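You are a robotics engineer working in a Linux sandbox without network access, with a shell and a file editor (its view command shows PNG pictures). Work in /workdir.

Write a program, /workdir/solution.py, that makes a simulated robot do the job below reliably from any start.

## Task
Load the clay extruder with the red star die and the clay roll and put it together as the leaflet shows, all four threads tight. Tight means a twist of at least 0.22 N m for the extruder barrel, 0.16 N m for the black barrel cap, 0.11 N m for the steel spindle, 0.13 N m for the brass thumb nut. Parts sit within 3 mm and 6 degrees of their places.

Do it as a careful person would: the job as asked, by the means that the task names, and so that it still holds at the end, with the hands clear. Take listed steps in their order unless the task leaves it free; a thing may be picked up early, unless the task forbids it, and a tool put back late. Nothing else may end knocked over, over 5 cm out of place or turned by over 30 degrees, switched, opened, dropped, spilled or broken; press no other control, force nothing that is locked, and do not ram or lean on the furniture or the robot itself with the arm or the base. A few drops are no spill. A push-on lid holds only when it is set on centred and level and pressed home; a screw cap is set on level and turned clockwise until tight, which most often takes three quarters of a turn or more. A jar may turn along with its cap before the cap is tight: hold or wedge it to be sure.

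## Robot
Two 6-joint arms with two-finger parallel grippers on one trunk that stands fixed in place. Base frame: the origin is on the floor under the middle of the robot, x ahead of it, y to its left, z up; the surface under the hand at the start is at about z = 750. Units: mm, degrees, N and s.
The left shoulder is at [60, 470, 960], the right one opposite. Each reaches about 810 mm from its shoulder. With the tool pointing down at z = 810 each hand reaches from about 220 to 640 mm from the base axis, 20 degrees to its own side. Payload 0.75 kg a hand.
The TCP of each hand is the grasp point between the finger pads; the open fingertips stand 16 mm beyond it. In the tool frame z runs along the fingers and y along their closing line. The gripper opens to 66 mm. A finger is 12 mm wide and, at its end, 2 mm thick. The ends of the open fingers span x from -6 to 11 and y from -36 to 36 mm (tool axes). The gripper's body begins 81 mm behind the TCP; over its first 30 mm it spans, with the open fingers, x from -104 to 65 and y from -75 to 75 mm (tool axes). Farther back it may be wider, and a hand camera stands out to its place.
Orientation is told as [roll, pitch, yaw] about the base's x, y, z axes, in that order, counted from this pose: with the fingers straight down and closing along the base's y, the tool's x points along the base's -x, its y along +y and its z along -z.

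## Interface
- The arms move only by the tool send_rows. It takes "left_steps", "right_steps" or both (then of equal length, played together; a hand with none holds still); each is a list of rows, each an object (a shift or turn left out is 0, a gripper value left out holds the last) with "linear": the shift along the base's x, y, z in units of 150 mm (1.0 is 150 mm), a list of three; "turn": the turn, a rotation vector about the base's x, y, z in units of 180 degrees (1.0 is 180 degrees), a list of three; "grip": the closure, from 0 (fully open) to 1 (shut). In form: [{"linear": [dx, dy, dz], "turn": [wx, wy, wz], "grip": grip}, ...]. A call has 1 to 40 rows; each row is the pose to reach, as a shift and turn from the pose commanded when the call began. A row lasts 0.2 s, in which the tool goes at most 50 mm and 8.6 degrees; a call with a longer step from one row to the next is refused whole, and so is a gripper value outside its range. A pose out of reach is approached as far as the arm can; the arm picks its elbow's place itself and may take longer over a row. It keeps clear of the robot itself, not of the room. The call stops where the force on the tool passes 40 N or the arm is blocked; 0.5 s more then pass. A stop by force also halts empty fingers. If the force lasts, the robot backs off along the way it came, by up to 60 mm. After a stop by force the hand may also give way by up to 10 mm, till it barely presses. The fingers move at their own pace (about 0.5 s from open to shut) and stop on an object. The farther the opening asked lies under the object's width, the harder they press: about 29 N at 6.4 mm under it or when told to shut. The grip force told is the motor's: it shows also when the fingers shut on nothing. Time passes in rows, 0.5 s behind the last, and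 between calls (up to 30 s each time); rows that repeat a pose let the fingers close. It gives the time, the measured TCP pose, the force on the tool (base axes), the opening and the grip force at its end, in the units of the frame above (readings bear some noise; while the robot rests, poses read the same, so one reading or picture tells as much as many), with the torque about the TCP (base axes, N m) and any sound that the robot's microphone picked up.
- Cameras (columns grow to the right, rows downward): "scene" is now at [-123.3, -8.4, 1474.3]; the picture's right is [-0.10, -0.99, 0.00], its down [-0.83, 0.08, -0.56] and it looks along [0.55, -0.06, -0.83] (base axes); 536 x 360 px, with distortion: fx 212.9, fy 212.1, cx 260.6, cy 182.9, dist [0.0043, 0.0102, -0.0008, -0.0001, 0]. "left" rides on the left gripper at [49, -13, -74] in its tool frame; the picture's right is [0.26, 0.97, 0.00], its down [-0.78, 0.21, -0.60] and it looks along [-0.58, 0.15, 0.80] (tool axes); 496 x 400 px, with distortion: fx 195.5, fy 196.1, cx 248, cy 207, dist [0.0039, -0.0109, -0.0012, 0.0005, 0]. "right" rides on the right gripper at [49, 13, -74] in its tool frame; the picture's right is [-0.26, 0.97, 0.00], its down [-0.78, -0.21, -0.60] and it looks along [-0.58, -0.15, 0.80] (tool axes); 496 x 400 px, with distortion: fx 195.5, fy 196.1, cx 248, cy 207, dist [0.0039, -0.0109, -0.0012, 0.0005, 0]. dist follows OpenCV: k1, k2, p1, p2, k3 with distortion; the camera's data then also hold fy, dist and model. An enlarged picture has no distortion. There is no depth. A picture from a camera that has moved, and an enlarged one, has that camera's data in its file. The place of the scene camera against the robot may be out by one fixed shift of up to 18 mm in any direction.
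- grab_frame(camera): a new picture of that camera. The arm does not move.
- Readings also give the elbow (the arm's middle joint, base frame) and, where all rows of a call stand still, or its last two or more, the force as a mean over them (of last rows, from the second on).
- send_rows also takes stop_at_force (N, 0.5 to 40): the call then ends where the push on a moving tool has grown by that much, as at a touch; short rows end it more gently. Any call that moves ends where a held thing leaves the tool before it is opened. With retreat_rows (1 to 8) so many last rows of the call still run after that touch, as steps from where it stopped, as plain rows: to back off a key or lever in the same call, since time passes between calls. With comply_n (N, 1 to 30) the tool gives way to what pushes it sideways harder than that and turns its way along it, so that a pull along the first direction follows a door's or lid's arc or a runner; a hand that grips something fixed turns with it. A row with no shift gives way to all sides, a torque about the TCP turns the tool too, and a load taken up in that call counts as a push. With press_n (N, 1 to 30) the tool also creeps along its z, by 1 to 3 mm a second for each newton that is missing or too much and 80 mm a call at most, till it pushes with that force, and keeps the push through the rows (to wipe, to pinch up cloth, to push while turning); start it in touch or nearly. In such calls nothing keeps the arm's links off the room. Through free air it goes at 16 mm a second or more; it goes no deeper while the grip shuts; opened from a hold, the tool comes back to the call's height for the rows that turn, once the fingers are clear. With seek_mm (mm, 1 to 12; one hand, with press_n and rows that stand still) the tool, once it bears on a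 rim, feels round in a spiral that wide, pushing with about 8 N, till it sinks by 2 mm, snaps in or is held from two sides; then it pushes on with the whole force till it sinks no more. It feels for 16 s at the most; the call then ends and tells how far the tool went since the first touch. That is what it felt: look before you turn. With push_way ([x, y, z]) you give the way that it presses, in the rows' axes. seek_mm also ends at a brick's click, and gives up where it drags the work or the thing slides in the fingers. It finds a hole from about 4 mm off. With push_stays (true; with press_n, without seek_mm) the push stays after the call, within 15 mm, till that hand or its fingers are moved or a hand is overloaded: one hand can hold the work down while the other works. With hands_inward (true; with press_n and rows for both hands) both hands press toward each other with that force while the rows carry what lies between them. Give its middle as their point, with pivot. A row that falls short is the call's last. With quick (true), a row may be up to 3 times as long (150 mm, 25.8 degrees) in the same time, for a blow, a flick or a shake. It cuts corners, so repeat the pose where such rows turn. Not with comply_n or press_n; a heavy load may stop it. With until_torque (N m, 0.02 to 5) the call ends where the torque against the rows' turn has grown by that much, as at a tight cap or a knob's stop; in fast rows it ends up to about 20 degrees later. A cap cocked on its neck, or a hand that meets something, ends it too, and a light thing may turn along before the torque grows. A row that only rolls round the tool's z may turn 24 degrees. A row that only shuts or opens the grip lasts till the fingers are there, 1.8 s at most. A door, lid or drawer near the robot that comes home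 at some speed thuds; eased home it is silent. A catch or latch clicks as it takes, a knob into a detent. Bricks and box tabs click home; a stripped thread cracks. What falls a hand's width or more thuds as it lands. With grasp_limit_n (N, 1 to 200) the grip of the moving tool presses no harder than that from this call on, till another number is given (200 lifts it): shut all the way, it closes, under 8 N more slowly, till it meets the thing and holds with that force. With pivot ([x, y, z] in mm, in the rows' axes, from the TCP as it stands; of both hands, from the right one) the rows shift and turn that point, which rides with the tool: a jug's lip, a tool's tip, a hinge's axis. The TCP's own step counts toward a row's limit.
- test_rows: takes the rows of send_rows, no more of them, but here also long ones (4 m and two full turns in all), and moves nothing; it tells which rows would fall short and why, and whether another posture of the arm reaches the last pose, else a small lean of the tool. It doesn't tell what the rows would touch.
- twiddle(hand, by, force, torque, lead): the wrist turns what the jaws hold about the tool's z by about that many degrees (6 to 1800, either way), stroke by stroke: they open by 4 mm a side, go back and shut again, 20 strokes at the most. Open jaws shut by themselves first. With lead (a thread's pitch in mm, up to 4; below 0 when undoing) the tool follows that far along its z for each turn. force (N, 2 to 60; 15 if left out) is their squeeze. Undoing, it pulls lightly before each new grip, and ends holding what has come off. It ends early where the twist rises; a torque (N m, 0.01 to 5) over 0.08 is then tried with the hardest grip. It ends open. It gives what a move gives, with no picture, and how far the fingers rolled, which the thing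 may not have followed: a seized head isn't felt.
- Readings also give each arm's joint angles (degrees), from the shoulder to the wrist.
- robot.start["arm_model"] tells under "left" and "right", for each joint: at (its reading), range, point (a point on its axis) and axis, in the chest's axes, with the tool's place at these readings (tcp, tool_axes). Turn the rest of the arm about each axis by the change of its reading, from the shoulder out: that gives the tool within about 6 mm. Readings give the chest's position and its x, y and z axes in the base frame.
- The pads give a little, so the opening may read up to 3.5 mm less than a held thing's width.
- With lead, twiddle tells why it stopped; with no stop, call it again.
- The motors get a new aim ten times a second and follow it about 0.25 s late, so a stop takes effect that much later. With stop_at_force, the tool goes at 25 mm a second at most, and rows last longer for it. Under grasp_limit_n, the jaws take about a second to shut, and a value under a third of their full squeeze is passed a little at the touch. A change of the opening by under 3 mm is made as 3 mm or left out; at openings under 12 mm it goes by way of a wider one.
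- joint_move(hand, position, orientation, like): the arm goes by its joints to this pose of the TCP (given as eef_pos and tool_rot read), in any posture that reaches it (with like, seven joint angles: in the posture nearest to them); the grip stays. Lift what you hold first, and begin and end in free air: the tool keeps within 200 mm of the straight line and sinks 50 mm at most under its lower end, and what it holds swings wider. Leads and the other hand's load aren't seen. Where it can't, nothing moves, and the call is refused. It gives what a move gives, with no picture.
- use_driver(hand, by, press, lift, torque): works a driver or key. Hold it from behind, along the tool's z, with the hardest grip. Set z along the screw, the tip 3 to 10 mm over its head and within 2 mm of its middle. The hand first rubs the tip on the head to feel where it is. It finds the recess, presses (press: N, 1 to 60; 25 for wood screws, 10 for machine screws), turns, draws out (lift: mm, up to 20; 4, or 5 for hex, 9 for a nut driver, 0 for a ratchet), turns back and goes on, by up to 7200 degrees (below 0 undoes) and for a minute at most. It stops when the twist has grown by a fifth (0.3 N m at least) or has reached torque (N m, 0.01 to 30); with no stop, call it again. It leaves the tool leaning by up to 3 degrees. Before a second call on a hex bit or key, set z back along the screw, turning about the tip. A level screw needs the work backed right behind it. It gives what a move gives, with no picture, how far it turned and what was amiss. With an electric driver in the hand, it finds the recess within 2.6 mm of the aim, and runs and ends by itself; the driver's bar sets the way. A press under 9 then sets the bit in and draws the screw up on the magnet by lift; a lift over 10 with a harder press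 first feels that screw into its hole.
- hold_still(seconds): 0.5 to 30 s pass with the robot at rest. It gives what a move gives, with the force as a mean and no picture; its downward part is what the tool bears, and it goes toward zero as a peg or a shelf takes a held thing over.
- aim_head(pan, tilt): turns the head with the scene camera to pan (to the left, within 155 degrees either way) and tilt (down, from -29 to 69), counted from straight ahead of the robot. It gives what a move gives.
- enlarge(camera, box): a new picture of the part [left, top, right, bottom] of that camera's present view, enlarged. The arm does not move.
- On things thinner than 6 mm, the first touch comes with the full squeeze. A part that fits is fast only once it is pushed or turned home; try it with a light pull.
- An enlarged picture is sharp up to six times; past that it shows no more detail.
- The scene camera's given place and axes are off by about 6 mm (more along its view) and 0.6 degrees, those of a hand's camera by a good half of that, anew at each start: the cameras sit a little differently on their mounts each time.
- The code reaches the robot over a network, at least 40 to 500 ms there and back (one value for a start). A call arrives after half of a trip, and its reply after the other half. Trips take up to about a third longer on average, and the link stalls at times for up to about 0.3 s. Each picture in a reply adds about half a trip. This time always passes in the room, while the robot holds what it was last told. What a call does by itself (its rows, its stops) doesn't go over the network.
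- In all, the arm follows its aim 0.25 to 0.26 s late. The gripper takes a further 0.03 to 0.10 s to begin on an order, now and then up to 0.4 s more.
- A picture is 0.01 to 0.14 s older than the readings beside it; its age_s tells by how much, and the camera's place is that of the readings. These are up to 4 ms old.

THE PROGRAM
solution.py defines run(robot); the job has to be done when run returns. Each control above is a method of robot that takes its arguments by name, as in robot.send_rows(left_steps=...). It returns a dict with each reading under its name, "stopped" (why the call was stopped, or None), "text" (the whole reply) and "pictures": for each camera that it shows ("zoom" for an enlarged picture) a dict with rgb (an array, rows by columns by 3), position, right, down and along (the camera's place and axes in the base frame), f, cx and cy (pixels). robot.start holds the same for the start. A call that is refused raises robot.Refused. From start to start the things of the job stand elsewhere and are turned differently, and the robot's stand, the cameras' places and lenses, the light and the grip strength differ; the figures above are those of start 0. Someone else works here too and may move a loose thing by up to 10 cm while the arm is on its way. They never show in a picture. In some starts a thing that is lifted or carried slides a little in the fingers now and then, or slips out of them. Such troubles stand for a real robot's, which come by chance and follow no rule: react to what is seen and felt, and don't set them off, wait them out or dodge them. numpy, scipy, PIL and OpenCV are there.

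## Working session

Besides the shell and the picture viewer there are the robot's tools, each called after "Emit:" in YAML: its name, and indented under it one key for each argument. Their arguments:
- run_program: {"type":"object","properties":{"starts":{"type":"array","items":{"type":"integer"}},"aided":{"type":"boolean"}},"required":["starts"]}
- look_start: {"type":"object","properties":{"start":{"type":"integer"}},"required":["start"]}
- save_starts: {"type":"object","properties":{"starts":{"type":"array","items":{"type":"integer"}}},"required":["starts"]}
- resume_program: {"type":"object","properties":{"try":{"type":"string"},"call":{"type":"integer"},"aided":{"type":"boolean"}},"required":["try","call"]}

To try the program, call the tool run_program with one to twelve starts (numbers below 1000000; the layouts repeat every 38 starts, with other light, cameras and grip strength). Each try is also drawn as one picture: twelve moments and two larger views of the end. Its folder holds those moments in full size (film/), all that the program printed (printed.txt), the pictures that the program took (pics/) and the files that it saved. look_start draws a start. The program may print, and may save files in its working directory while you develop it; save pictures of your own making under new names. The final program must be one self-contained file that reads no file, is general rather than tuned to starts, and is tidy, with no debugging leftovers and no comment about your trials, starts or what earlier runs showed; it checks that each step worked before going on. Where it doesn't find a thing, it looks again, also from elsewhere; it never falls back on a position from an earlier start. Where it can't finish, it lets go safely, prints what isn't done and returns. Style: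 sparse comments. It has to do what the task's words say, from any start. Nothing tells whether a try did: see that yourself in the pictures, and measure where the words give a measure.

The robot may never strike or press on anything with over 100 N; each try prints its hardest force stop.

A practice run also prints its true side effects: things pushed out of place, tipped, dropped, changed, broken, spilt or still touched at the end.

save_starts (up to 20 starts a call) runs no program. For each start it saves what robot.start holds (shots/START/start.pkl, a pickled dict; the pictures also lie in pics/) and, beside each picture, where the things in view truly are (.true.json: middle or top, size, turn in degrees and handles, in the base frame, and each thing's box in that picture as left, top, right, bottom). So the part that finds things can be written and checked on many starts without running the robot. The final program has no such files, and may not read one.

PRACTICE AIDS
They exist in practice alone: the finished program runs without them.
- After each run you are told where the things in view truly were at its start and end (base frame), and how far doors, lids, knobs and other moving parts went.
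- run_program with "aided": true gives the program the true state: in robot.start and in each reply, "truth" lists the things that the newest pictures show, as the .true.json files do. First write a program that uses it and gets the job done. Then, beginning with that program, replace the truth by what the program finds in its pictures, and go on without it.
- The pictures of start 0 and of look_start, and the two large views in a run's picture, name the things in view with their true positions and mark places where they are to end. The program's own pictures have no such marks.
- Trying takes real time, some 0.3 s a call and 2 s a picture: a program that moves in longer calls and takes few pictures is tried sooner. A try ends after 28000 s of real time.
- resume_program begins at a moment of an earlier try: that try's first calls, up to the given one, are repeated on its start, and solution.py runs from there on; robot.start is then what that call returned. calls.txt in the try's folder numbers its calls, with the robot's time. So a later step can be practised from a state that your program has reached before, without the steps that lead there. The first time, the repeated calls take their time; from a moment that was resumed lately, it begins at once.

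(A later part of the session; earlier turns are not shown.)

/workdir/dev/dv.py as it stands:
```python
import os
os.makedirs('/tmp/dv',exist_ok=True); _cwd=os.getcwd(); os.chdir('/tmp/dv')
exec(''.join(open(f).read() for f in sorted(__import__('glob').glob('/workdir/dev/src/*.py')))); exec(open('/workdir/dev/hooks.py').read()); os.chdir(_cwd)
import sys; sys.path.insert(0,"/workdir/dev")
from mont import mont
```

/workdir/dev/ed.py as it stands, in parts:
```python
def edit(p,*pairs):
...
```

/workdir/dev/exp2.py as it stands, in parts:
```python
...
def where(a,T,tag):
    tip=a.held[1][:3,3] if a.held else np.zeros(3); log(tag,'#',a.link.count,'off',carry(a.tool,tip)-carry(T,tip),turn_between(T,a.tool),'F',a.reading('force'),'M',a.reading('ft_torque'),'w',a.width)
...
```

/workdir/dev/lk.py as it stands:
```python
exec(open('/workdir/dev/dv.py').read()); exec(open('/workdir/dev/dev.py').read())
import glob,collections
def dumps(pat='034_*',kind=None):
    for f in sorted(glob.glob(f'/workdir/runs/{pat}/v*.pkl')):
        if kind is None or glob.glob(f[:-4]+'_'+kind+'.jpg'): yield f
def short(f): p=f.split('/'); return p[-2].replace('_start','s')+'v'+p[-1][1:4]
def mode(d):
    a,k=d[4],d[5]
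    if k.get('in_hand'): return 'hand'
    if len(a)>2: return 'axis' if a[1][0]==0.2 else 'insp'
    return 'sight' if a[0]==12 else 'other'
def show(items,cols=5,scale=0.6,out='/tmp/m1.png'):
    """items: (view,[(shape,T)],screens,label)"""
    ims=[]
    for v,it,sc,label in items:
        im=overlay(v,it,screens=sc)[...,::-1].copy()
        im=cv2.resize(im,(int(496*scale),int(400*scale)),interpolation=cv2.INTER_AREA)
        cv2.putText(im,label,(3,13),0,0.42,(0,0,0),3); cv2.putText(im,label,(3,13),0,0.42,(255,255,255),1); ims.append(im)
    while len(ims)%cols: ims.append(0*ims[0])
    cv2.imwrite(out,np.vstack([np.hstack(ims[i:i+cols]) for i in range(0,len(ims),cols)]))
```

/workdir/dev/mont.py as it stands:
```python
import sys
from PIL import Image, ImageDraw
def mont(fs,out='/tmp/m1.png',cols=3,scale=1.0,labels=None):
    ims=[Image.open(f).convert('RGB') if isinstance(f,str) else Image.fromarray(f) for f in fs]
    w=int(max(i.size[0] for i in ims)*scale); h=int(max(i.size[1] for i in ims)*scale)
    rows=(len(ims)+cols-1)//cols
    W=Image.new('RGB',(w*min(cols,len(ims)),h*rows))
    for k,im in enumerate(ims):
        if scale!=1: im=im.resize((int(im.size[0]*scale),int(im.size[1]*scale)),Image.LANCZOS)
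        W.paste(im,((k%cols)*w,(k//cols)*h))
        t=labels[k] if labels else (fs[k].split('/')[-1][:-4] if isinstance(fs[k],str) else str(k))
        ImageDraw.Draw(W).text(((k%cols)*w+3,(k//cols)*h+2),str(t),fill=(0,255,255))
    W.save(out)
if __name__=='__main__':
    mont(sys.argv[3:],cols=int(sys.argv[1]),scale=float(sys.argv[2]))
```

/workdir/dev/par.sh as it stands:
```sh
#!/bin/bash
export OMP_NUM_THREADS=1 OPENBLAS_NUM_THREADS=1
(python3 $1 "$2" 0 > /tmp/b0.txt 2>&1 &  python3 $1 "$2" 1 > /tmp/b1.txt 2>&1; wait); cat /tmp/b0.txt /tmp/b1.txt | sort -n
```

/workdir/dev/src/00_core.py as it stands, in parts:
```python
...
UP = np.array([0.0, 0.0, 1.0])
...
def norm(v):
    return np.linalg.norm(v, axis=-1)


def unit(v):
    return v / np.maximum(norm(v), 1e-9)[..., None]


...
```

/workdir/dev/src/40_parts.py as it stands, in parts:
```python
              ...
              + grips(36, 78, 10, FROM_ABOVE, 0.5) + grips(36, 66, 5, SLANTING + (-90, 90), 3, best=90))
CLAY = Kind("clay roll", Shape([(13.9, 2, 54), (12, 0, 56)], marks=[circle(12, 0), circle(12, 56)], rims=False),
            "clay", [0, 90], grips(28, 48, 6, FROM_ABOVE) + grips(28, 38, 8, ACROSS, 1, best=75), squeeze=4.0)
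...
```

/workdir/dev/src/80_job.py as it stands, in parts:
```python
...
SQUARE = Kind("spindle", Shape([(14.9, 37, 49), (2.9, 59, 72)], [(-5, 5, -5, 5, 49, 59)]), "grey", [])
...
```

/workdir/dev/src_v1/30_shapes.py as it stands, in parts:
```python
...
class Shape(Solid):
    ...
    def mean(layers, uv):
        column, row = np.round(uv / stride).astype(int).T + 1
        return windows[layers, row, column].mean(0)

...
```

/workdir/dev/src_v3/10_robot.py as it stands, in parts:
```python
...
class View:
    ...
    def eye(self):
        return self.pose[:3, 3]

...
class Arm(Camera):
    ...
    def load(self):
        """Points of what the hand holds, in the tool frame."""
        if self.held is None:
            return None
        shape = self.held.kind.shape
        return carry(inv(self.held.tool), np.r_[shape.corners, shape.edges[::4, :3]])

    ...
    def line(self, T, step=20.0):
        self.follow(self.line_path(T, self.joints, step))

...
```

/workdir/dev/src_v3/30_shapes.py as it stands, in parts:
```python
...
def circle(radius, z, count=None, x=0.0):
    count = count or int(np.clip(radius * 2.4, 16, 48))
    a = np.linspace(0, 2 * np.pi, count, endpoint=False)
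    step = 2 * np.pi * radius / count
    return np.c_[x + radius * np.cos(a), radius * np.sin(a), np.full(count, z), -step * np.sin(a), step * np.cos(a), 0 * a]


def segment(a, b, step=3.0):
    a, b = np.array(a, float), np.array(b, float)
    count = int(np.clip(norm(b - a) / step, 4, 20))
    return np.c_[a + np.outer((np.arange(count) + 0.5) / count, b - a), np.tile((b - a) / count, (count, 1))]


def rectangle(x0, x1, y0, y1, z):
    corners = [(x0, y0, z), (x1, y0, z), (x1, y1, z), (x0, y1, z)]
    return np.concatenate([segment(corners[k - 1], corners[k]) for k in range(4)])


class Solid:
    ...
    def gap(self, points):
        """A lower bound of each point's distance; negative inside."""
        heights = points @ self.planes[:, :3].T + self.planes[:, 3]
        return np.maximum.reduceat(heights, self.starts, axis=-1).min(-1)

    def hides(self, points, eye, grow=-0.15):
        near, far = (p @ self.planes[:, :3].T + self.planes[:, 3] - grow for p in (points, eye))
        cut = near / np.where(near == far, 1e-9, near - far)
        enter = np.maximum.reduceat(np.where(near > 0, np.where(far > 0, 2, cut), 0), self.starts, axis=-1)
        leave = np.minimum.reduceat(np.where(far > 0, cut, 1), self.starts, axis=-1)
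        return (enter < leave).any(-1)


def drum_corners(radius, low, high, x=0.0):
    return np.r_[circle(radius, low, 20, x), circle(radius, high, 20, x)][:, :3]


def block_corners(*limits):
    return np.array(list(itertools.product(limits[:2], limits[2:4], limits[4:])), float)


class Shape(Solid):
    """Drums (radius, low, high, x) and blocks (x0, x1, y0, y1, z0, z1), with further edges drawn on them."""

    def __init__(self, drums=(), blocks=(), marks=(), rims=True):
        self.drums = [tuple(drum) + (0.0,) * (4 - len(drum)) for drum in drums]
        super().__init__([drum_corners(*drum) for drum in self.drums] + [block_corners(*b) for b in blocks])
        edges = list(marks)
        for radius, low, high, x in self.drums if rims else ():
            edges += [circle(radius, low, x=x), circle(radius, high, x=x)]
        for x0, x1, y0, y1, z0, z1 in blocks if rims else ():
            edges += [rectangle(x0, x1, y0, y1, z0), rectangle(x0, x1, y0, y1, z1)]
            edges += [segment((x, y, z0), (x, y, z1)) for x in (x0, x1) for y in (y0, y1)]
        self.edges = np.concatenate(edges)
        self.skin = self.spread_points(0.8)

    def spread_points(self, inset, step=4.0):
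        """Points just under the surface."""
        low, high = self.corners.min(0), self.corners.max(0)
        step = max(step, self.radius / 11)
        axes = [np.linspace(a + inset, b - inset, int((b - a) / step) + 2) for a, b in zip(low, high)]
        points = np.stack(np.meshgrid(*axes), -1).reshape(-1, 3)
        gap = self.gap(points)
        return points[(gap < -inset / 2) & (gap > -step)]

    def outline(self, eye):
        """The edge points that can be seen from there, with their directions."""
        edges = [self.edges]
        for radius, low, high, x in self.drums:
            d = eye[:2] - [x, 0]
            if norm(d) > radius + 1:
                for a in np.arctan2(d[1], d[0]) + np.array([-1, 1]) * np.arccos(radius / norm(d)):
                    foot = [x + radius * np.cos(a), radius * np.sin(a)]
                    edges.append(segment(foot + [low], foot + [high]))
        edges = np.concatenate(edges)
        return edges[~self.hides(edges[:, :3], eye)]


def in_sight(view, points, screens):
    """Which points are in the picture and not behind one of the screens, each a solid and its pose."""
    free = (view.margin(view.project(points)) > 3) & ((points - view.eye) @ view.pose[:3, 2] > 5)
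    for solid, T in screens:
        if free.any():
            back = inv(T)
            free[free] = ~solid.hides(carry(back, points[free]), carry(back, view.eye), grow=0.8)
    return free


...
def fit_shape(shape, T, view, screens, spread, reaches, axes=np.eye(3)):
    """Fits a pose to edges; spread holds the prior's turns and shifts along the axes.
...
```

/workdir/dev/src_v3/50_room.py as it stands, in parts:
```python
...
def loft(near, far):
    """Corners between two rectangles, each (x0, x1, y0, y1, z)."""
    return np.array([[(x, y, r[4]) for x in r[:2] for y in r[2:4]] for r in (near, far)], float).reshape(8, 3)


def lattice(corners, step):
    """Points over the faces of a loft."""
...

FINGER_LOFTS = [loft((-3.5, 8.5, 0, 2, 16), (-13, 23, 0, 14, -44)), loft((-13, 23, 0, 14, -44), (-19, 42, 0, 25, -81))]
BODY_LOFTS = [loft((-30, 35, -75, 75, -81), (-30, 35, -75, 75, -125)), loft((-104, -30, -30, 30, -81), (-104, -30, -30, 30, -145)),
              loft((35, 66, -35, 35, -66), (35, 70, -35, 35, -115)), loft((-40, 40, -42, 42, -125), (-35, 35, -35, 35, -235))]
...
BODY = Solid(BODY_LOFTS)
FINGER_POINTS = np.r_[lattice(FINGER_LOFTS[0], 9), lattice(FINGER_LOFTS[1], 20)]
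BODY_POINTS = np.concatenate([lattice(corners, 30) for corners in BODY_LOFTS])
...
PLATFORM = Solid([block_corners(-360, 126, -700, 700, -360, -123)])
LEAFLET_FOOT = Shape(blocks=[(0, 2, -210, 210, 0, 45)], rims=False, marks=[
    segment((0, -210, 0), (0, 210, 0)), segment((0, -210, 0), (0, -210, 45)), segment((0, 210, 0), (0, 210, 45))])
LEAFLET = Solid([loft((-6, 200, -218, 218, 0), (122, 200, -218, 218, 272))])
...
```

View /tmp/m1.png

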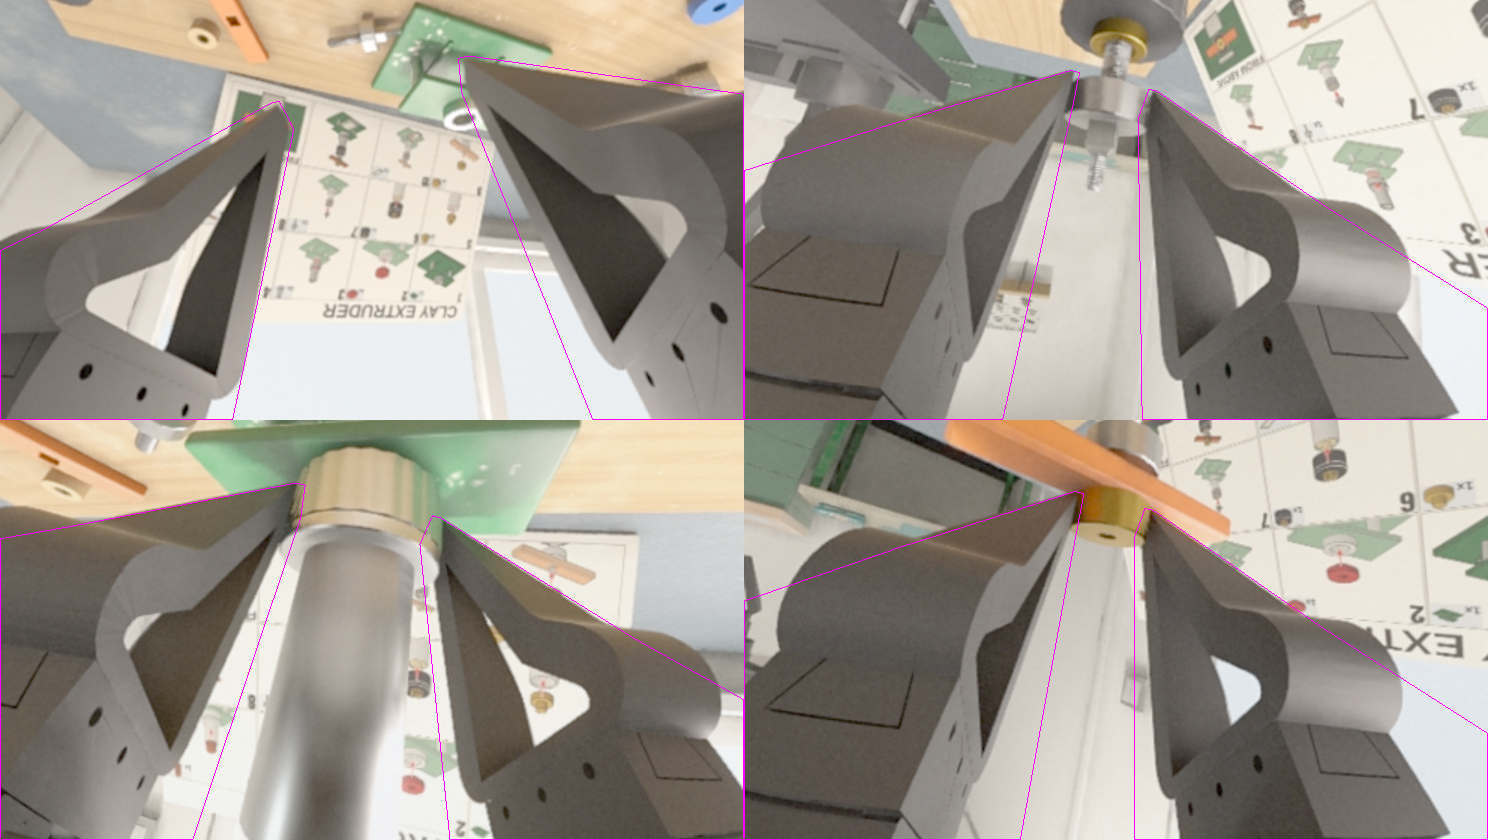

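```bash
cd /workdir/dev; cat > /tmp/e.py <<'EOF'
exec(open('/workdir/dev/ed.py').read())
edit('50_room.py',
(("FINGER_LOFTS = [","BODY_LOFTS = ["),'''FINGER_CUTS = (-3.5, 8.5, 0, 2, 16), (-11, 19, 0, 13, -30), (-13, 27, 0, 24, -42), (-19, 40, 0, 25, -81)
FINGER_LOFTS = [loft(near, far) for near, far in zip(FINGER_CUTS, FINGER_CUTS[1:])]
'''),
("np.r_[lattice(FINGER_LOFTS[0], 9), lattice(FINGER_LOFTS[1], 20)]","np.concatenate([lattice(corners, step) for corners, step in zip(FINGER_LOFTS, (9, 20, 22))])"))
edit('30_shapes.py',
(("class Shape(Solid):","    def spread_points"),'''class Shape(Solid):
    """Drums (radius, low, high, x) and blocks (x0, x1, y0, y1, z0, z1), with further edges drawn on them."""

    def __init__(self, drums=(), blocks=(), marks=(), rounding=0.0):
        self.drums = [tuple(drum) + (0.0,) * (4 - len(drum)) for drum in drums]
        super().__init__([drum_corners(*drum) for drum in self.drums] + [block_corners(*b) for b in blocks])
        rims = [(edges, 0 * UP, 0 * UP) for edges in marks]
        for radius, low, high, x in self.drums:
            for z, face in ((low, -UP), (high, UP)):
                rims.append((circle(radius, z, x=x), circle(radius, 0)[:, :3] / radius, face))
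        for limits in np.reshape(blocks, (-1, 3, 2)):
            for axis, i, j in itertools.product(range(3), (0, 1), (0, 1)):
                along, one, other = np.roll(np.eye(3), -axis, 0)
                corner = one * limits[:, i] + other * limits[:, j]
                ends = [corner + along * limits[:, k] for k in (0, 1)]
                rims.append((segment(*ends), one * (2 * i - 1), other * (2 * j - 1)))
        self.edges = np.concatenate([edges for edges, _, _ in rims])
        self.faces = np.concatenate([np.stack(np.broadcast_arrays(edges[:, :3], a, b)[1:], 1) for edges, a, b in rims])
        beyond = self.edges[:, None, :3] + 0.5 * self.faces - 0.4 * self.faces[:, ::-1]
        self.faces *= rounding * (self.gap(beyond) > 0).all(1)[:, None, None]
        self.skin = self.spread_points(0.8)

'''),
(('        edges = [self.edges]\n','def in_sight'),'''        facing = np.einsum("nij,nj->ni", self.faces, eye - self.edges[:, :3])
        shares = unit(np.where((facing > 0).all(1, keepdims=True), 1.0, np.abs(facing[:, ::-1])))
        edges, insets = [self.edges], [np.einsum("ni,nij->nj", shares - 1, self.faces)]
        for radius, low, high, x in self.drums:
            d = eye[:2] - [x, 0]
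            if norm(d) > radius + 1:
                for a in np.arctan2(d[1], d[0]) + np.array([-1, 1]) * np.arccos(radius / norm(d)):
                    foot = [x + radius * np.cos(a), radius * np.sin(a)]
                    edges.append(segment(foot + [low], foot + [high]))
                    insets.append(0 * edges[-1][:, :3])
        edges, insets = np.concatenate(edges), np.concatenate(insets)
        return np.c_[edges[:, :3] + insets, edges[:, 3:]][~self.hides(edges[:, :3], eye)]


'''))
edit('40_parts.py',
('Shape([(13.9, 2, 54), (12, 0, 56)], marks=[circle(12, 0), circle(12, 56)], rims=False)','Shape([(13.9, 0, 56)], rounding=3)'))
edit('50_room.py',
('''Shape(blocks=[(0, 2, -210, 210, 0, 45)], rims=False, marks=[
    segment((0, -210, 0), (0, 210, 0)), segment((0, -210, 0), (0, -210, 45)), segment((0, 210, 0), (0, 210, 45))])''','Shape(blocks=[(0, 2, -210, 210, 0, 45)])'))
EOF
cp -r src src_v4_before; python3 /tmp/e.py
cat > dims.py <<'EOF'
exec(open('/workdir/dev/lk.py').read())
def rect(x,y,z): return rectangle(-x,x,-y,y,z)
M={
'bar':(dict(L=55,W=11,H=12,r=1.5,h=5.3),lambda L,W,H,r,h:Shape(blocks=[(-L,L,-W,W,0,H)],marks=[rect(h,h,H)],rounding=r)),
'slide':(dict(L=55,W=27,H=16,r=2,w=3,h=16),lambda L,W,H,r,w,h:Shape(blocks=[(-L,L,-W,W,0,H)],marks=[rect(L-w,W-w,h)],rounding=r)),
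'stand':(dict(A=80,B=60,r=1.5,a=60,b=28,x0=29,x1=33,y0=40,y1=40,rz=16,s0=43,s1=47,sx=33,sz=21,R=20,p=49,pr=7),lambda A,B,r,a,b,x0,x1,y0,y1,rz,s0,s1,sx,sz,R,p,pr:Shape([(R,60,74),(pr,12,50,p),(pr,12,50,-p)],[(-A,A,-B,B,0,12),(-a,a,-b,b,50,60),(x0,x1,-y0,y1,12,rz),(-x1,-x0,-y0,y1,12,rz),(-sx,sx,s0,s1,12,sz)],[circle(11.7,74),circle(10.2,72.5)],rounding=r)),
'spindle':(dict(t=4.5,c0=37,c1=49,R=14.9,q=5.6,q1=59,s=2.9,H=72,r=0.3),lambda t,c0,c1,R,q,q1,s,H,r:Shape([(t,0,c0),(R,c0,c1),(q,c1,q1),(s,q1,H)],rounding=r)),
'barrel':(dict(R=26,h=26,t=18,H=92,a=20.9,b=15,r=0.3),lambda R,h,t,H,a,b,r:Shape([(R,0,h),(t,h,H)],marks=[circle(a,0),circle(b,H)],rounding=r)),
'cap':(dict(R=23.9,h=33,t=10.9,H=40,a=6.8,b=18.8,r=0.3),lambda R,h,t,H,a,b,r:Shape([(R,0,h),(t,h,H)],marks=[circle(a,H),circle(b,0)],rounding=r)),
'nut':(dict(R=13.2,H=13,a=3.2,r=0.3),lambda R,H,a,r:Shape([(R,0,H)],marks=[circle(a,H),circle(a,0)],rounding=r)),
'roll':(dict(R=13.9,H=56,r=3),lambda R,H,r:Shape([(R,0,H)],rounding=r)),
'piston':(dict(R=14.5,h=12,t=7,H=24,r=0.3),lambda R,h,t,H,r:Shape([(R,0,h),(t,h,H)],rounding=r)),
'die':(dict(R=18.6,h=8,t=9.6,H=18,r=0.3),lambda R,h,t,H,r:Shape([(R,h,H),(t,0,h)],rounding=r)),
}
for name in sys.argv[1].split(',')[int(sys.argv[2])::2]:
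    p,make=M[name]
    D=[load(f) for f in dumps(kind=name)]; D=[d for d in D if d[2] is not SQUARE and not (name=='piston' and mode(d)=='insp')]
    med=np.percentile([d[6] for d in D],30); D=[d for d in D if d[6]>=med]; D=D[::max(len(D)//36,1)]
    Ts=[d[7] for d in D]
    def score(p,keep=False):
        sh=make(**p); S=[]
        for i,d in enumerate(D):
            s,T=fit_shape(sh,Ts[i],d[0],d[1],(1,1,1,2,2,2),(0.8,0.4,0.3)); S.append(s)
            if keep: Ts[i]=T
        return np.mean(S)
    print(name,len(D),'old',np.mean([d[6] for d in D]).round(3),'start',score(p,True).round(3),flush=True)
    for rnd,steps in enumerate(((-2,-1,-0.5,0.5,1,2),(-.4,-.2,.2,.4))):
        for k in p:
            base=score(p); c=[(base+0.002,0)]+[(score({**p,k:p[k]+s}),s) for s in steps if p[k]+s>=0]
            p[k]=round(p[k]+max(c)[1],2)
        print(name,p,score(p,True).round(3),flush=True)
EOF
time ./par.sh dims.py bar,stand,slide,spindle,barrel,cap,nut,roll,piston,die
```

```text
bar 48 old 0.833 start 0.72
bar {'L': 55.1, 'W': 11, 'H': 12.7, 'r': 1.1, 'h': 5.5} 0.771
bar {'L': 55.5, 'W': 11, 'H': 12.5, 'r': 1.5, 'h': 5.3} 0.746
barrel 42 old 0.825 start 0.796
barrel {'R': 26, 'h': 26, 't': 18, 'H': 91.6, 'a': 20.9, 'b': 14.5, 'r': 0.3} 0.817
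barrel {'R': 26, 'h': 26, 't': 18, 'H': 92, 'a': 20.9, 'b': 14.5, 'r': 0.3} 0.801
cap 64 old 0.901 start 0.808
cap {'R': 23.9, 'h': 33, 't': 10.9, 'H': 40, 'a': 6.8, 'b': 18.8, 'r': 0.8} 0.816
cap {'R': 24.1, 'h': 33, 't': 10.9, 'H': 40, 'a': 6.8, 'b': 18.8, 'r': 0.8} 0.835
die 68 old 0.993 start 0.96
die {'R': 18.4, 'h': 8, 't': 7.6, 'H': 18, 'r': 0.1} 0.972
die {'R': 18.6, 'h': 8, 't': 7.6, 'H': 18, 'r': 0.3} 0.963
nut 55 old 0.958 start 0.907
nut {'R': 13.2, 'H': 13, 'a': 3.2, 'r': 0.3} 0.908
nut {'R': 13.2, 'H': 13, 'a': 3.2, 'r': 0.3} 0.909
piston 35 old 0.95 start 0.918
piston {'R': 14.3, 'h': 12, 't': 7, 'H': 24, 'r': 0.3} 0.929
piston {'R': 14.5, 'h': 12, 't': 7, 'H': 24, 'r': 0.3} 0.923
roll 34 old 0.985 start 0.746
roll {'R': 13.9, 'H': 57, 'r': 4} 0.79
roll {'R': 13.9, 'H': 57, 'r': 4} 0.797
slide 54 old 0.761 start 0.583
slide {'L': 55.3, 'W': 26.7, 'H': 16.5, 'r': 2.5, 'w': 3, 'h': 16} 0.777
slide {'L': 55.5, 'W': 26.5, 'H': 16.5, 'r': 2.5, 'w': 3, 'h': 16} 0.749
spindle 39 old 0.807 start 0.699
spindle {'t': 4.5, 'c0': 36.8, 'c1': 49, 'R': 14.9, 'q': 5.8, 'q1': 59, 's': 2.9, 'H': 72, 'r': 0.3} 0.717
spindle {'t': 4.5, 'c0': 37, 'c1': 49, 'R': 14.9, 'q': 5.6, 'q1': 59, 's': 2.9, 'H': 72, 'r': 0.3} 0.708
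stand 37 old 0.67 start 0.6
stand {'A': 78.6, 'B': 60.5, 'r': 1.0, 'a': 59.8, 'b': 28, 'x0': 29, 'x1': 33.5, 'y0': 40, 'y1': 40, 'rz': 17, 's0': 43, 's1': 47.2, 'sx': 33, 'sz': 19, 'R': 19.5, 'p': 49, 'pr': 7} 0.707
stand {'A': 79, 'B': 60.5, 'r': 1.0, 'a': 60, 'b': 28, 'x0': 29, 'x1': 33.5, 'y0': 40, 'y1': 40, 'rz': 17, 's0': 43, 's1': 47, 'sx': 33, 'sz': 19, 'R': 19.5, 'p': 49, 'pr': 7} 0.688
real	4m59.964s
user	7m14.582s
sys	0m0.625s
```

```bash
cd /workdir/runs; ls 00[1-4]*/pics/*.png | head -60 | tr '\n' ' '; cat 001*/solution.py | head -40; cat 002*/solution.py | head -40
```

```text
002_start0/pics/000_left.png 002_start0/pics/000_right.png 002_start0/pics/000_scene.png 002_start0/pics/001_zoom.png 002_start0/pics/002_zoom.png 002_start0/pics/003_zoom.png 002_start0/pics/004_zoom.png 002_start0/pics/005_zoom.png 002_start0/pics/006_zoom.png 003_start0/pics/000_left.png 003_start0/pics/000_right.png 003_start0/pics/000_scene.png 003_start0/pics/003_scene.png 003_start0/pics/004_zoom.png 003_start0/pics/005_zoom.png 003_start0/pics/006_zoom.png 003_start0/pics/007_zoom.png 003_start0/pics/008_zoom.png 004_start0/pics/000_left.png 004_start0/pics/000_right.png 004_start0/pics/000_scene.png 004_start0/pics/006_left.png 004_start0/pics/007_zoom.png 004_start0/pics/013_left.png 004_start0/pics/014_zoom.png 004_start0/pics/020_left.png 004_start0/pics/021_zoom.png 004_start0/pics/027_left.png 004_start0/pics/028_zoom.png 004_start0/pics/034_left.png 004_start0/pics/035_zoom.png 004_start0/pics/040_left.png 004_start0/pics/047_right.png 004_start0/pics/048_zoom.png 004_start0/pics/054_right.png 004_start0/pics/055_zoom.png 004_start0/pics/061_right.png 004_start0/pics/062_zoom.png 004_start0/pics/068_right.png 004_start0/pics/069_zoom.png 004_start0/pics/071_scene.png 004_start0/pics/072_zoom.png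 import numpy as np, pickle
from PIL import Image
def run(robot):
    print(robot.start.keys())
    print(robot.start['text'])
    print(robot.start['arm_model'])
    print([a for a in dir(robot) if not a.startswith('_')])
    print(robot.start.get('truth'))
    r = robot.enlarge(camera='scene', box=[180,60,296,145])
    print(r.keys(), r['text'])
    print({k:v for k,v in r['pictures']['zoom'].items() if k!='rgb'}, r['pictures']['zoom']['rgb'].shape)
    r = robot.enlarge(camera='scene', box=[180,60,240,105])
    r = robot.enlarge(camera='scene', box=[236,60,296,105])
    r = robot.enlarge(camera='scene', box=[125,135,245,220])
    r = robot.enlarge(camera='scene', box=[215,135,335,220])
    r = robot.enlarge(camera='left', box=[50,225,235,365])cat: '001*/solution.py': No such file or directory
```

```bash
cd /workdir/dev; python3 mont.py 3 0.95 ../runs/003_start0/pics/00[4-8]_zoom.png ../runs/002_start0/pics/001_zoom.png
```

```text
(no output)
```

View /tmp/m1.png

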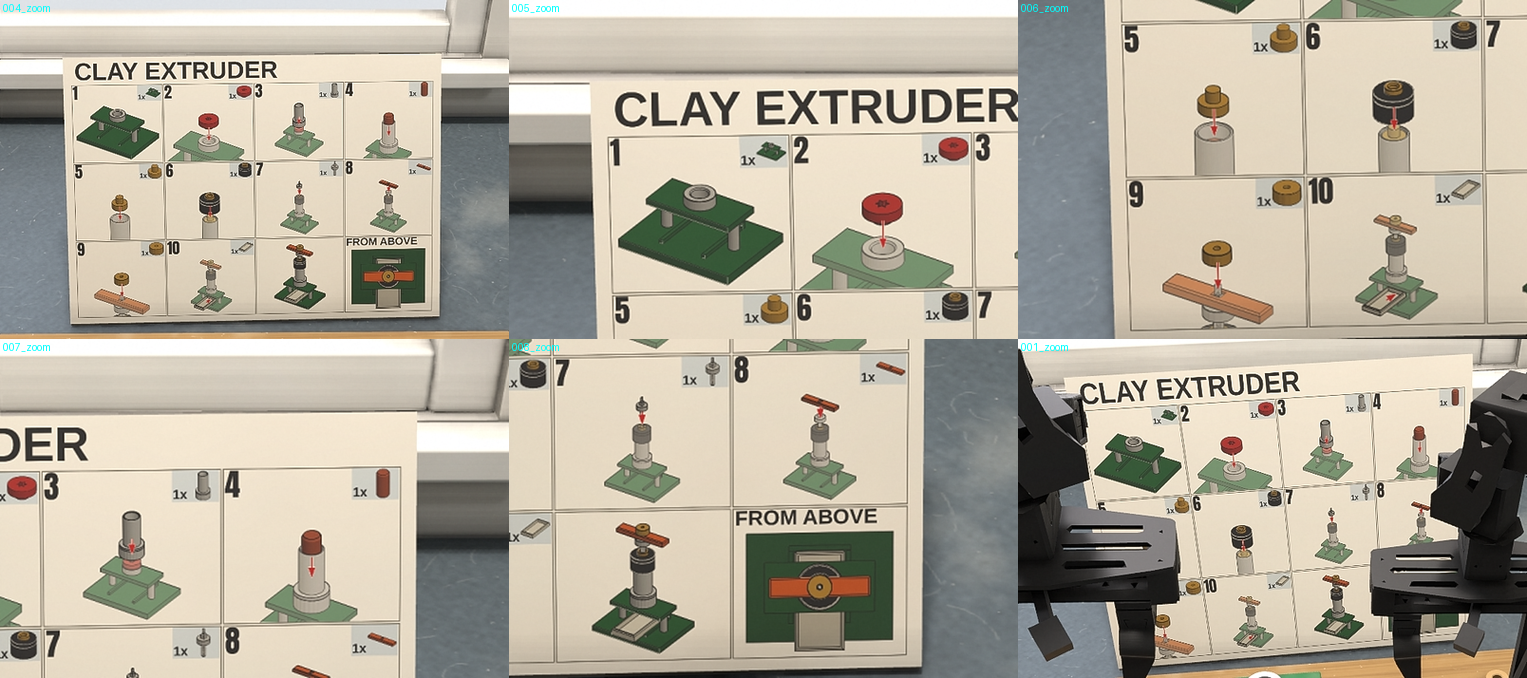

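```bash
cd /workdir/dev; cat > /tmp/a.py <<'EOF'
import cv2,numpy as np
from scipy.ndimage import map_coordinates
im=cv2.imread('/workdir/runs/003_start0/pics/008_zoom.png'); g=im.astype(float).sum(2)
c=np.array([(249,203),(405,201),(406,318),(249,320)],float)
def edge(a,b):
    pts=[]; d=(b-a)/np.linalg.norm(b-a); n=np.array([d[1],-d[0]])
    for t in list(np.linspace(.05,.28,12))+list(np.linspace(.72,.95,12)):
        p=a+(b-a)*t; s=np.arange(-5,5,.05); v=map_coordinates(g,(p[:,None]+n[:,None]*s)[::-1],order=1)
        mid=(v[:20].mean()+v[-30:].max())/2; k=np.nonzero(v<mid)[0].max(); pts.append(p+n*s[k])
    pts=np.array(pts); vx,vy,x0,y0=cv2.fitLine(pts.astype(np.float32),cv2.DIST_HUBER,0,.01,.01).ravel(); return np.cross([x0,y0,1],[x0+vx,y0+vy,1])
L=[edge(c[k],c[(k+1)%4]) for k in range(4)]; C=np.array([np.cross(L[k-1],L[k]) for k in range(4)]); C=C[:,:2]/C[:,2:]; print(C)
S=7; W=np.array([(-80.4,60.4),(80.4,60.4),(80.4,-60.4),(-80.4,-60.4)]); P=(W*[1,-1]+[90,75])*S
out=cv2.warpPerspective(im,cv2.getPerspectiveTransform(C.astype(np.float32),P.astype(np.float32)),(180*S,155*S),flags=cv2.INTER_CUBIC)
col=out[:,int(75*S):int(80*S)].astype(float).sum(2).mean(1)
from scipy.signal import find_peaks
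print('dark lines y',[round(75-k/S,1) for k in find_peaks(-col,prominence=12)[0]])
d=np.gradient(col); print('steps y',[(round(75-k/S,1),int(d[k])) for k in find_peaks(abs(d),height=8)[0]])
for y in range(-70,71,10): cv2.line(out,(0,(75-y)*S),(60,(75-y)*S),(0,0,255)); cv2.putText(out,str(y),(5,(75-y)*S-3),0,.5,(0,0,255))
cv2.imwrite('/tmp/m1.png',cv2.resize((255*(out/255.)**.7).astype(np.uint8),None,fx=.7,fy=.7))
EOF
python3 /tmp/a.py
```

```text
[[248.87085989 204.51854576]
 [404.51255701 201.57787638]
 [403.90933408 316.49885931]
 [249.02202548 319.71376026]]
dark lines y [np.float64(74.7), np.float64(63.1), np.float64(59.3), np.float64(46.0), np.float64(41.0), np.float64(36.1), np.float64(31.9), np.float64(27.7), np.float64(23.4), np.float64(12.7), np.float64(9.1), np.float64(5.9), np.float64(-4.6), np.float64(-8.3), np.float64(-11.9), np.float64(-23.4), np.float64(-27.1), np.float64(-62.7), np.float64(-67.4), np.float64(-70.4), np.float64(-73.9), np.float64(-77.0)]
steps y [(np.float64(73.1), 39), (np.float64(62.4), 16), (np.float64(60.4), -59), (np.float64(58.9), 14), (np.float64(39.6), 24), (np.float64(37.1), -23), (np.float64(35.0), 30), (np.float64(28.7), -35), (np.float64(22.0), 8), (np.float64(18.9), -8), (np.float64(11.3), 29), (np.float64(9.9), -32), (np.float64(8.6), 11), (np.float64(8.1), 10), (np.float64(-8.9), 9), (np.float64(-10.6), -12), (np.float64(-19.0), 11), (np.float64(-22.0), -13), (np.float64(-26.7), -14), (np.float64(-28.3), 36), (np.float64(-30.1), -10), (np.float64(-65.3), -9), (np.float64(-68.9), 11), (np.float64(-70.0), -25), (np.float64(-71.4), 41), (np.float64(-73.3), -16), (np.float64(-74.4), 8), (np.float64(-76.3), -42), (np.float64(-77.7), 32), (np.float64(-79.7), -13)]
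```

View /tmp/m1.png

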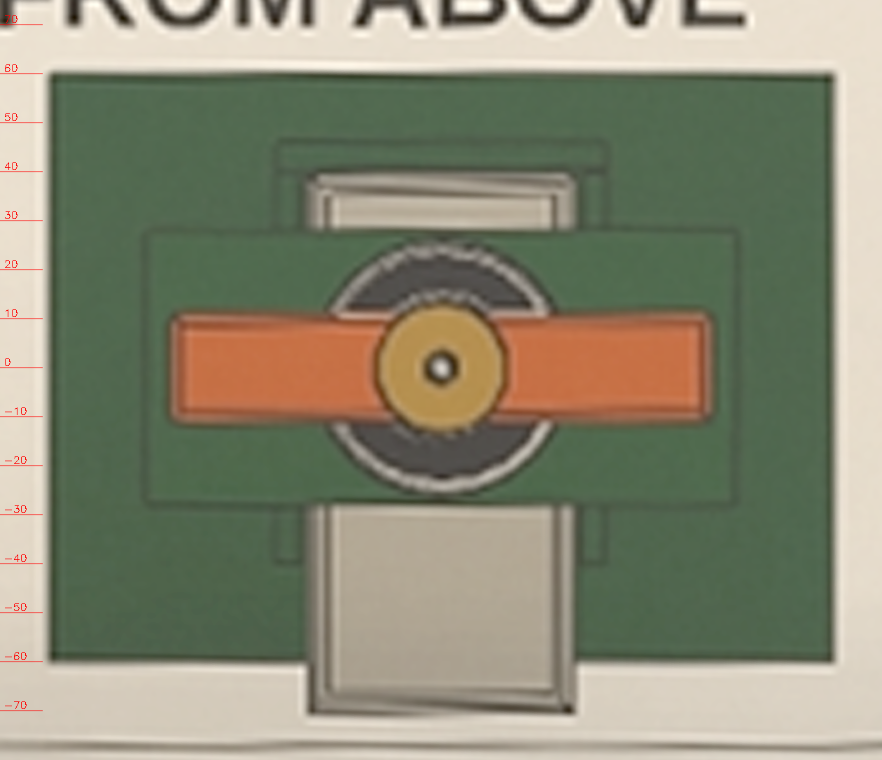

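```bash
cd /workdir/dev
python3 - <<'EOF'
s=open('dims.py').read()
s=s.replace("A=80,B=60,r=1.5,a=60,b=28,x0=29,x1=33,y0=40,y1=40,rz=16,s0=43,s1=47,sx=33,sz=21,R=20,p=49,pr=7","A=80,B=60,r=1.0,a=60,b=28,x0=28,x1=34,y0=40,y1=40,rz=17,s0=40.5,s1=46,sx=34,sz=19,R=19.6,p=49,pr=7")
s=s.replace("L=55,W=27,H=16,r=2,w=3,h=16","L=55,W=27,H=16,r=2.5,w=4,h=16")
open('dims.py','w').write(s)
EOF
time ./par.sh dims.py stand,slide
```

```text
slide 54 old 0.761 start 0.64
slide {'L': 55, 'W': 27, 'H': 16.5, 'r': 2.0, 'w': 4, 'h': 16} 0.736
slide {'L': 55.4, 'W': 27, 'H': 16.5, 'r': 2.4, 'w': 4, 'h': 16} 0.789
stand 37 old 0.67 start 0.636
stand {'A': 79.1, 'B': 58.4, 'r': 2.4, 'a': 60, 'b': 28.5, 'x0': 26, 'x1': 33.8, 'y0': 39, 'y1': 40, 'rz': 17, 's0': 42.5, 's1': 46.6, 'sx': 33, 'sz': 19, 'R': 19.6, 'p': 49, 'pr': 7} 0.706
stand {'A': 79.5, 'B': 58, 'r': 2.0, 'a': 60, 'b': 28.5, 'x0': 26, 'x1': 34, 'y0': 39, 'y1': 40, 'rz': 17, 's0': 42.5, 's1': 47, 'sx': 33, 'sz': 19, 'R': 19.6, 'p': 49, 'pr': 7} 0.694
real	2m21.002s
user	2m56.435s
sys	0m0.392s
```

```bash
cd /workdir/dev; cat > /tmp/a.py <<'EOF'
sys_=__import__('sys'); a=sys_.argv; sys_.argv=['x','','0']
exec(open('/workdir/dev/dims.py').read().split("for name in sys.argv")[0])
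p,make=M['stand']; p.update(eval(a[1])); sh=make(**p)
D=[(f,load(f)) for f in dumps(kind='stand')]; D=[x for x in D if np.ptp(x[1][4][2][:,0])>100]
out=[]
for f,d in D[::len(D)//6][:6]:
    s,T=fit_shape(sh,d[7],d[0],d[1],(.3,.3,2,3,3,1),(2.5,1.5,0.8,0.4)); d[0].rgb=(255*(d[0].rgb/255.)**.65).astype(np.uint8)
    out.append((d[0],[(sh,T)],d[1],f'{short(f)} {s:.2f}'))
show(out,3,1.05)
EOF
python3 /tmp/a.py "dict(r=1.5)"
```

```text
(no output)
```

View /tmp/m1.png

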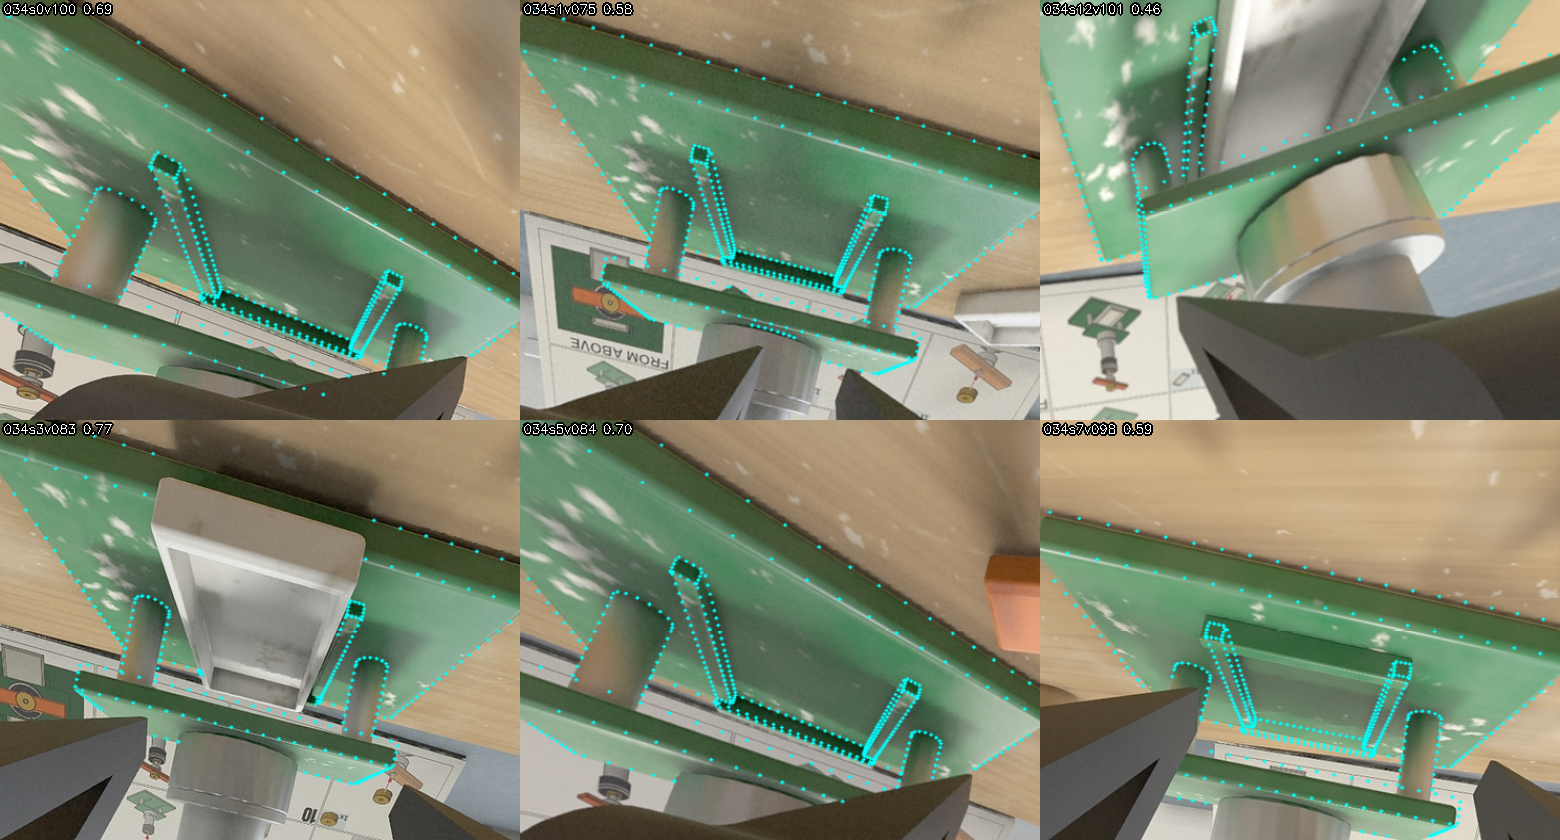

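```bash
cd /workdir/dev; python3 - <<'EOF'
s=open('dims.py').read()
s=s.replace("Shape([(R,60,74),(pr,12,50,p),(pr,12,50,-p)],[(-A,A,-B,B,0,12),(-a,a,-b,b,50,60),","Shape([(R,62,74),(pr,12,z0,p),(pr,12,z0,-p)],[(-A,A,-B,B,0,12),(-a,a,-b,b,z0,62),").replace("p=49,pr=7)","p=49,pr=7,z0=52)").replace("R,p,pr:","R,p,pr,z0:").replace("A=80,B=60,r=1.0","A=80,B=60,r=1.5")
s=s.replace("D=[d for d in D if d[2] is not","D=[d for d in D if d[2] is not")
s=s.replace("D=[load(f) for f in dumps(kind=name)]","D=[load(f) for f in dumps(kind=name) if 'start7' not in f]").replace("    print(name,len(D)","    Ts=[fit_shape(make(**p),T,d[0],d[1],(.3,.3,2,3,3,1.5),(2.5,1.5,.8))[1] for T,d in zip(Ts,D)]\n    print(name,len(D)")
open('dims.py','w').write(s)
EOF
python3 dims.py stand 0; python3 /tmp/a.py "dict(r=1.5)"
```

```text
stand 30 old 0.668 start 0.666
stand {'A': 79, 'B': 60, 'r': 2.0, 'a': 59.5, 'b': 28, 'x0': 28, 'x1': 34, 'y0': 41, 'y1': 40, 'rz': 17, 's0': 40.5, 's1': 46, 'sx': 34, 'sz': 19, 'R': 20.1, 'p': 49, 'pr': 7, 'z0': 52} 0.724
stand {'A': 79.4, 'B': 60, 'r': 2.2, 'a': 59.5, 'b': 27.8, 'x0': 28, 'x1': 34.2, 'y0': 41, 'y1': 40, 'rz': 16.8, 's0': 40.5, 's1': 46, 'sx': 34, 'sz': 19, 'R': 20.1, 'p': 49.2, 'pr': 7, 'z0': 52} 0.758
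```

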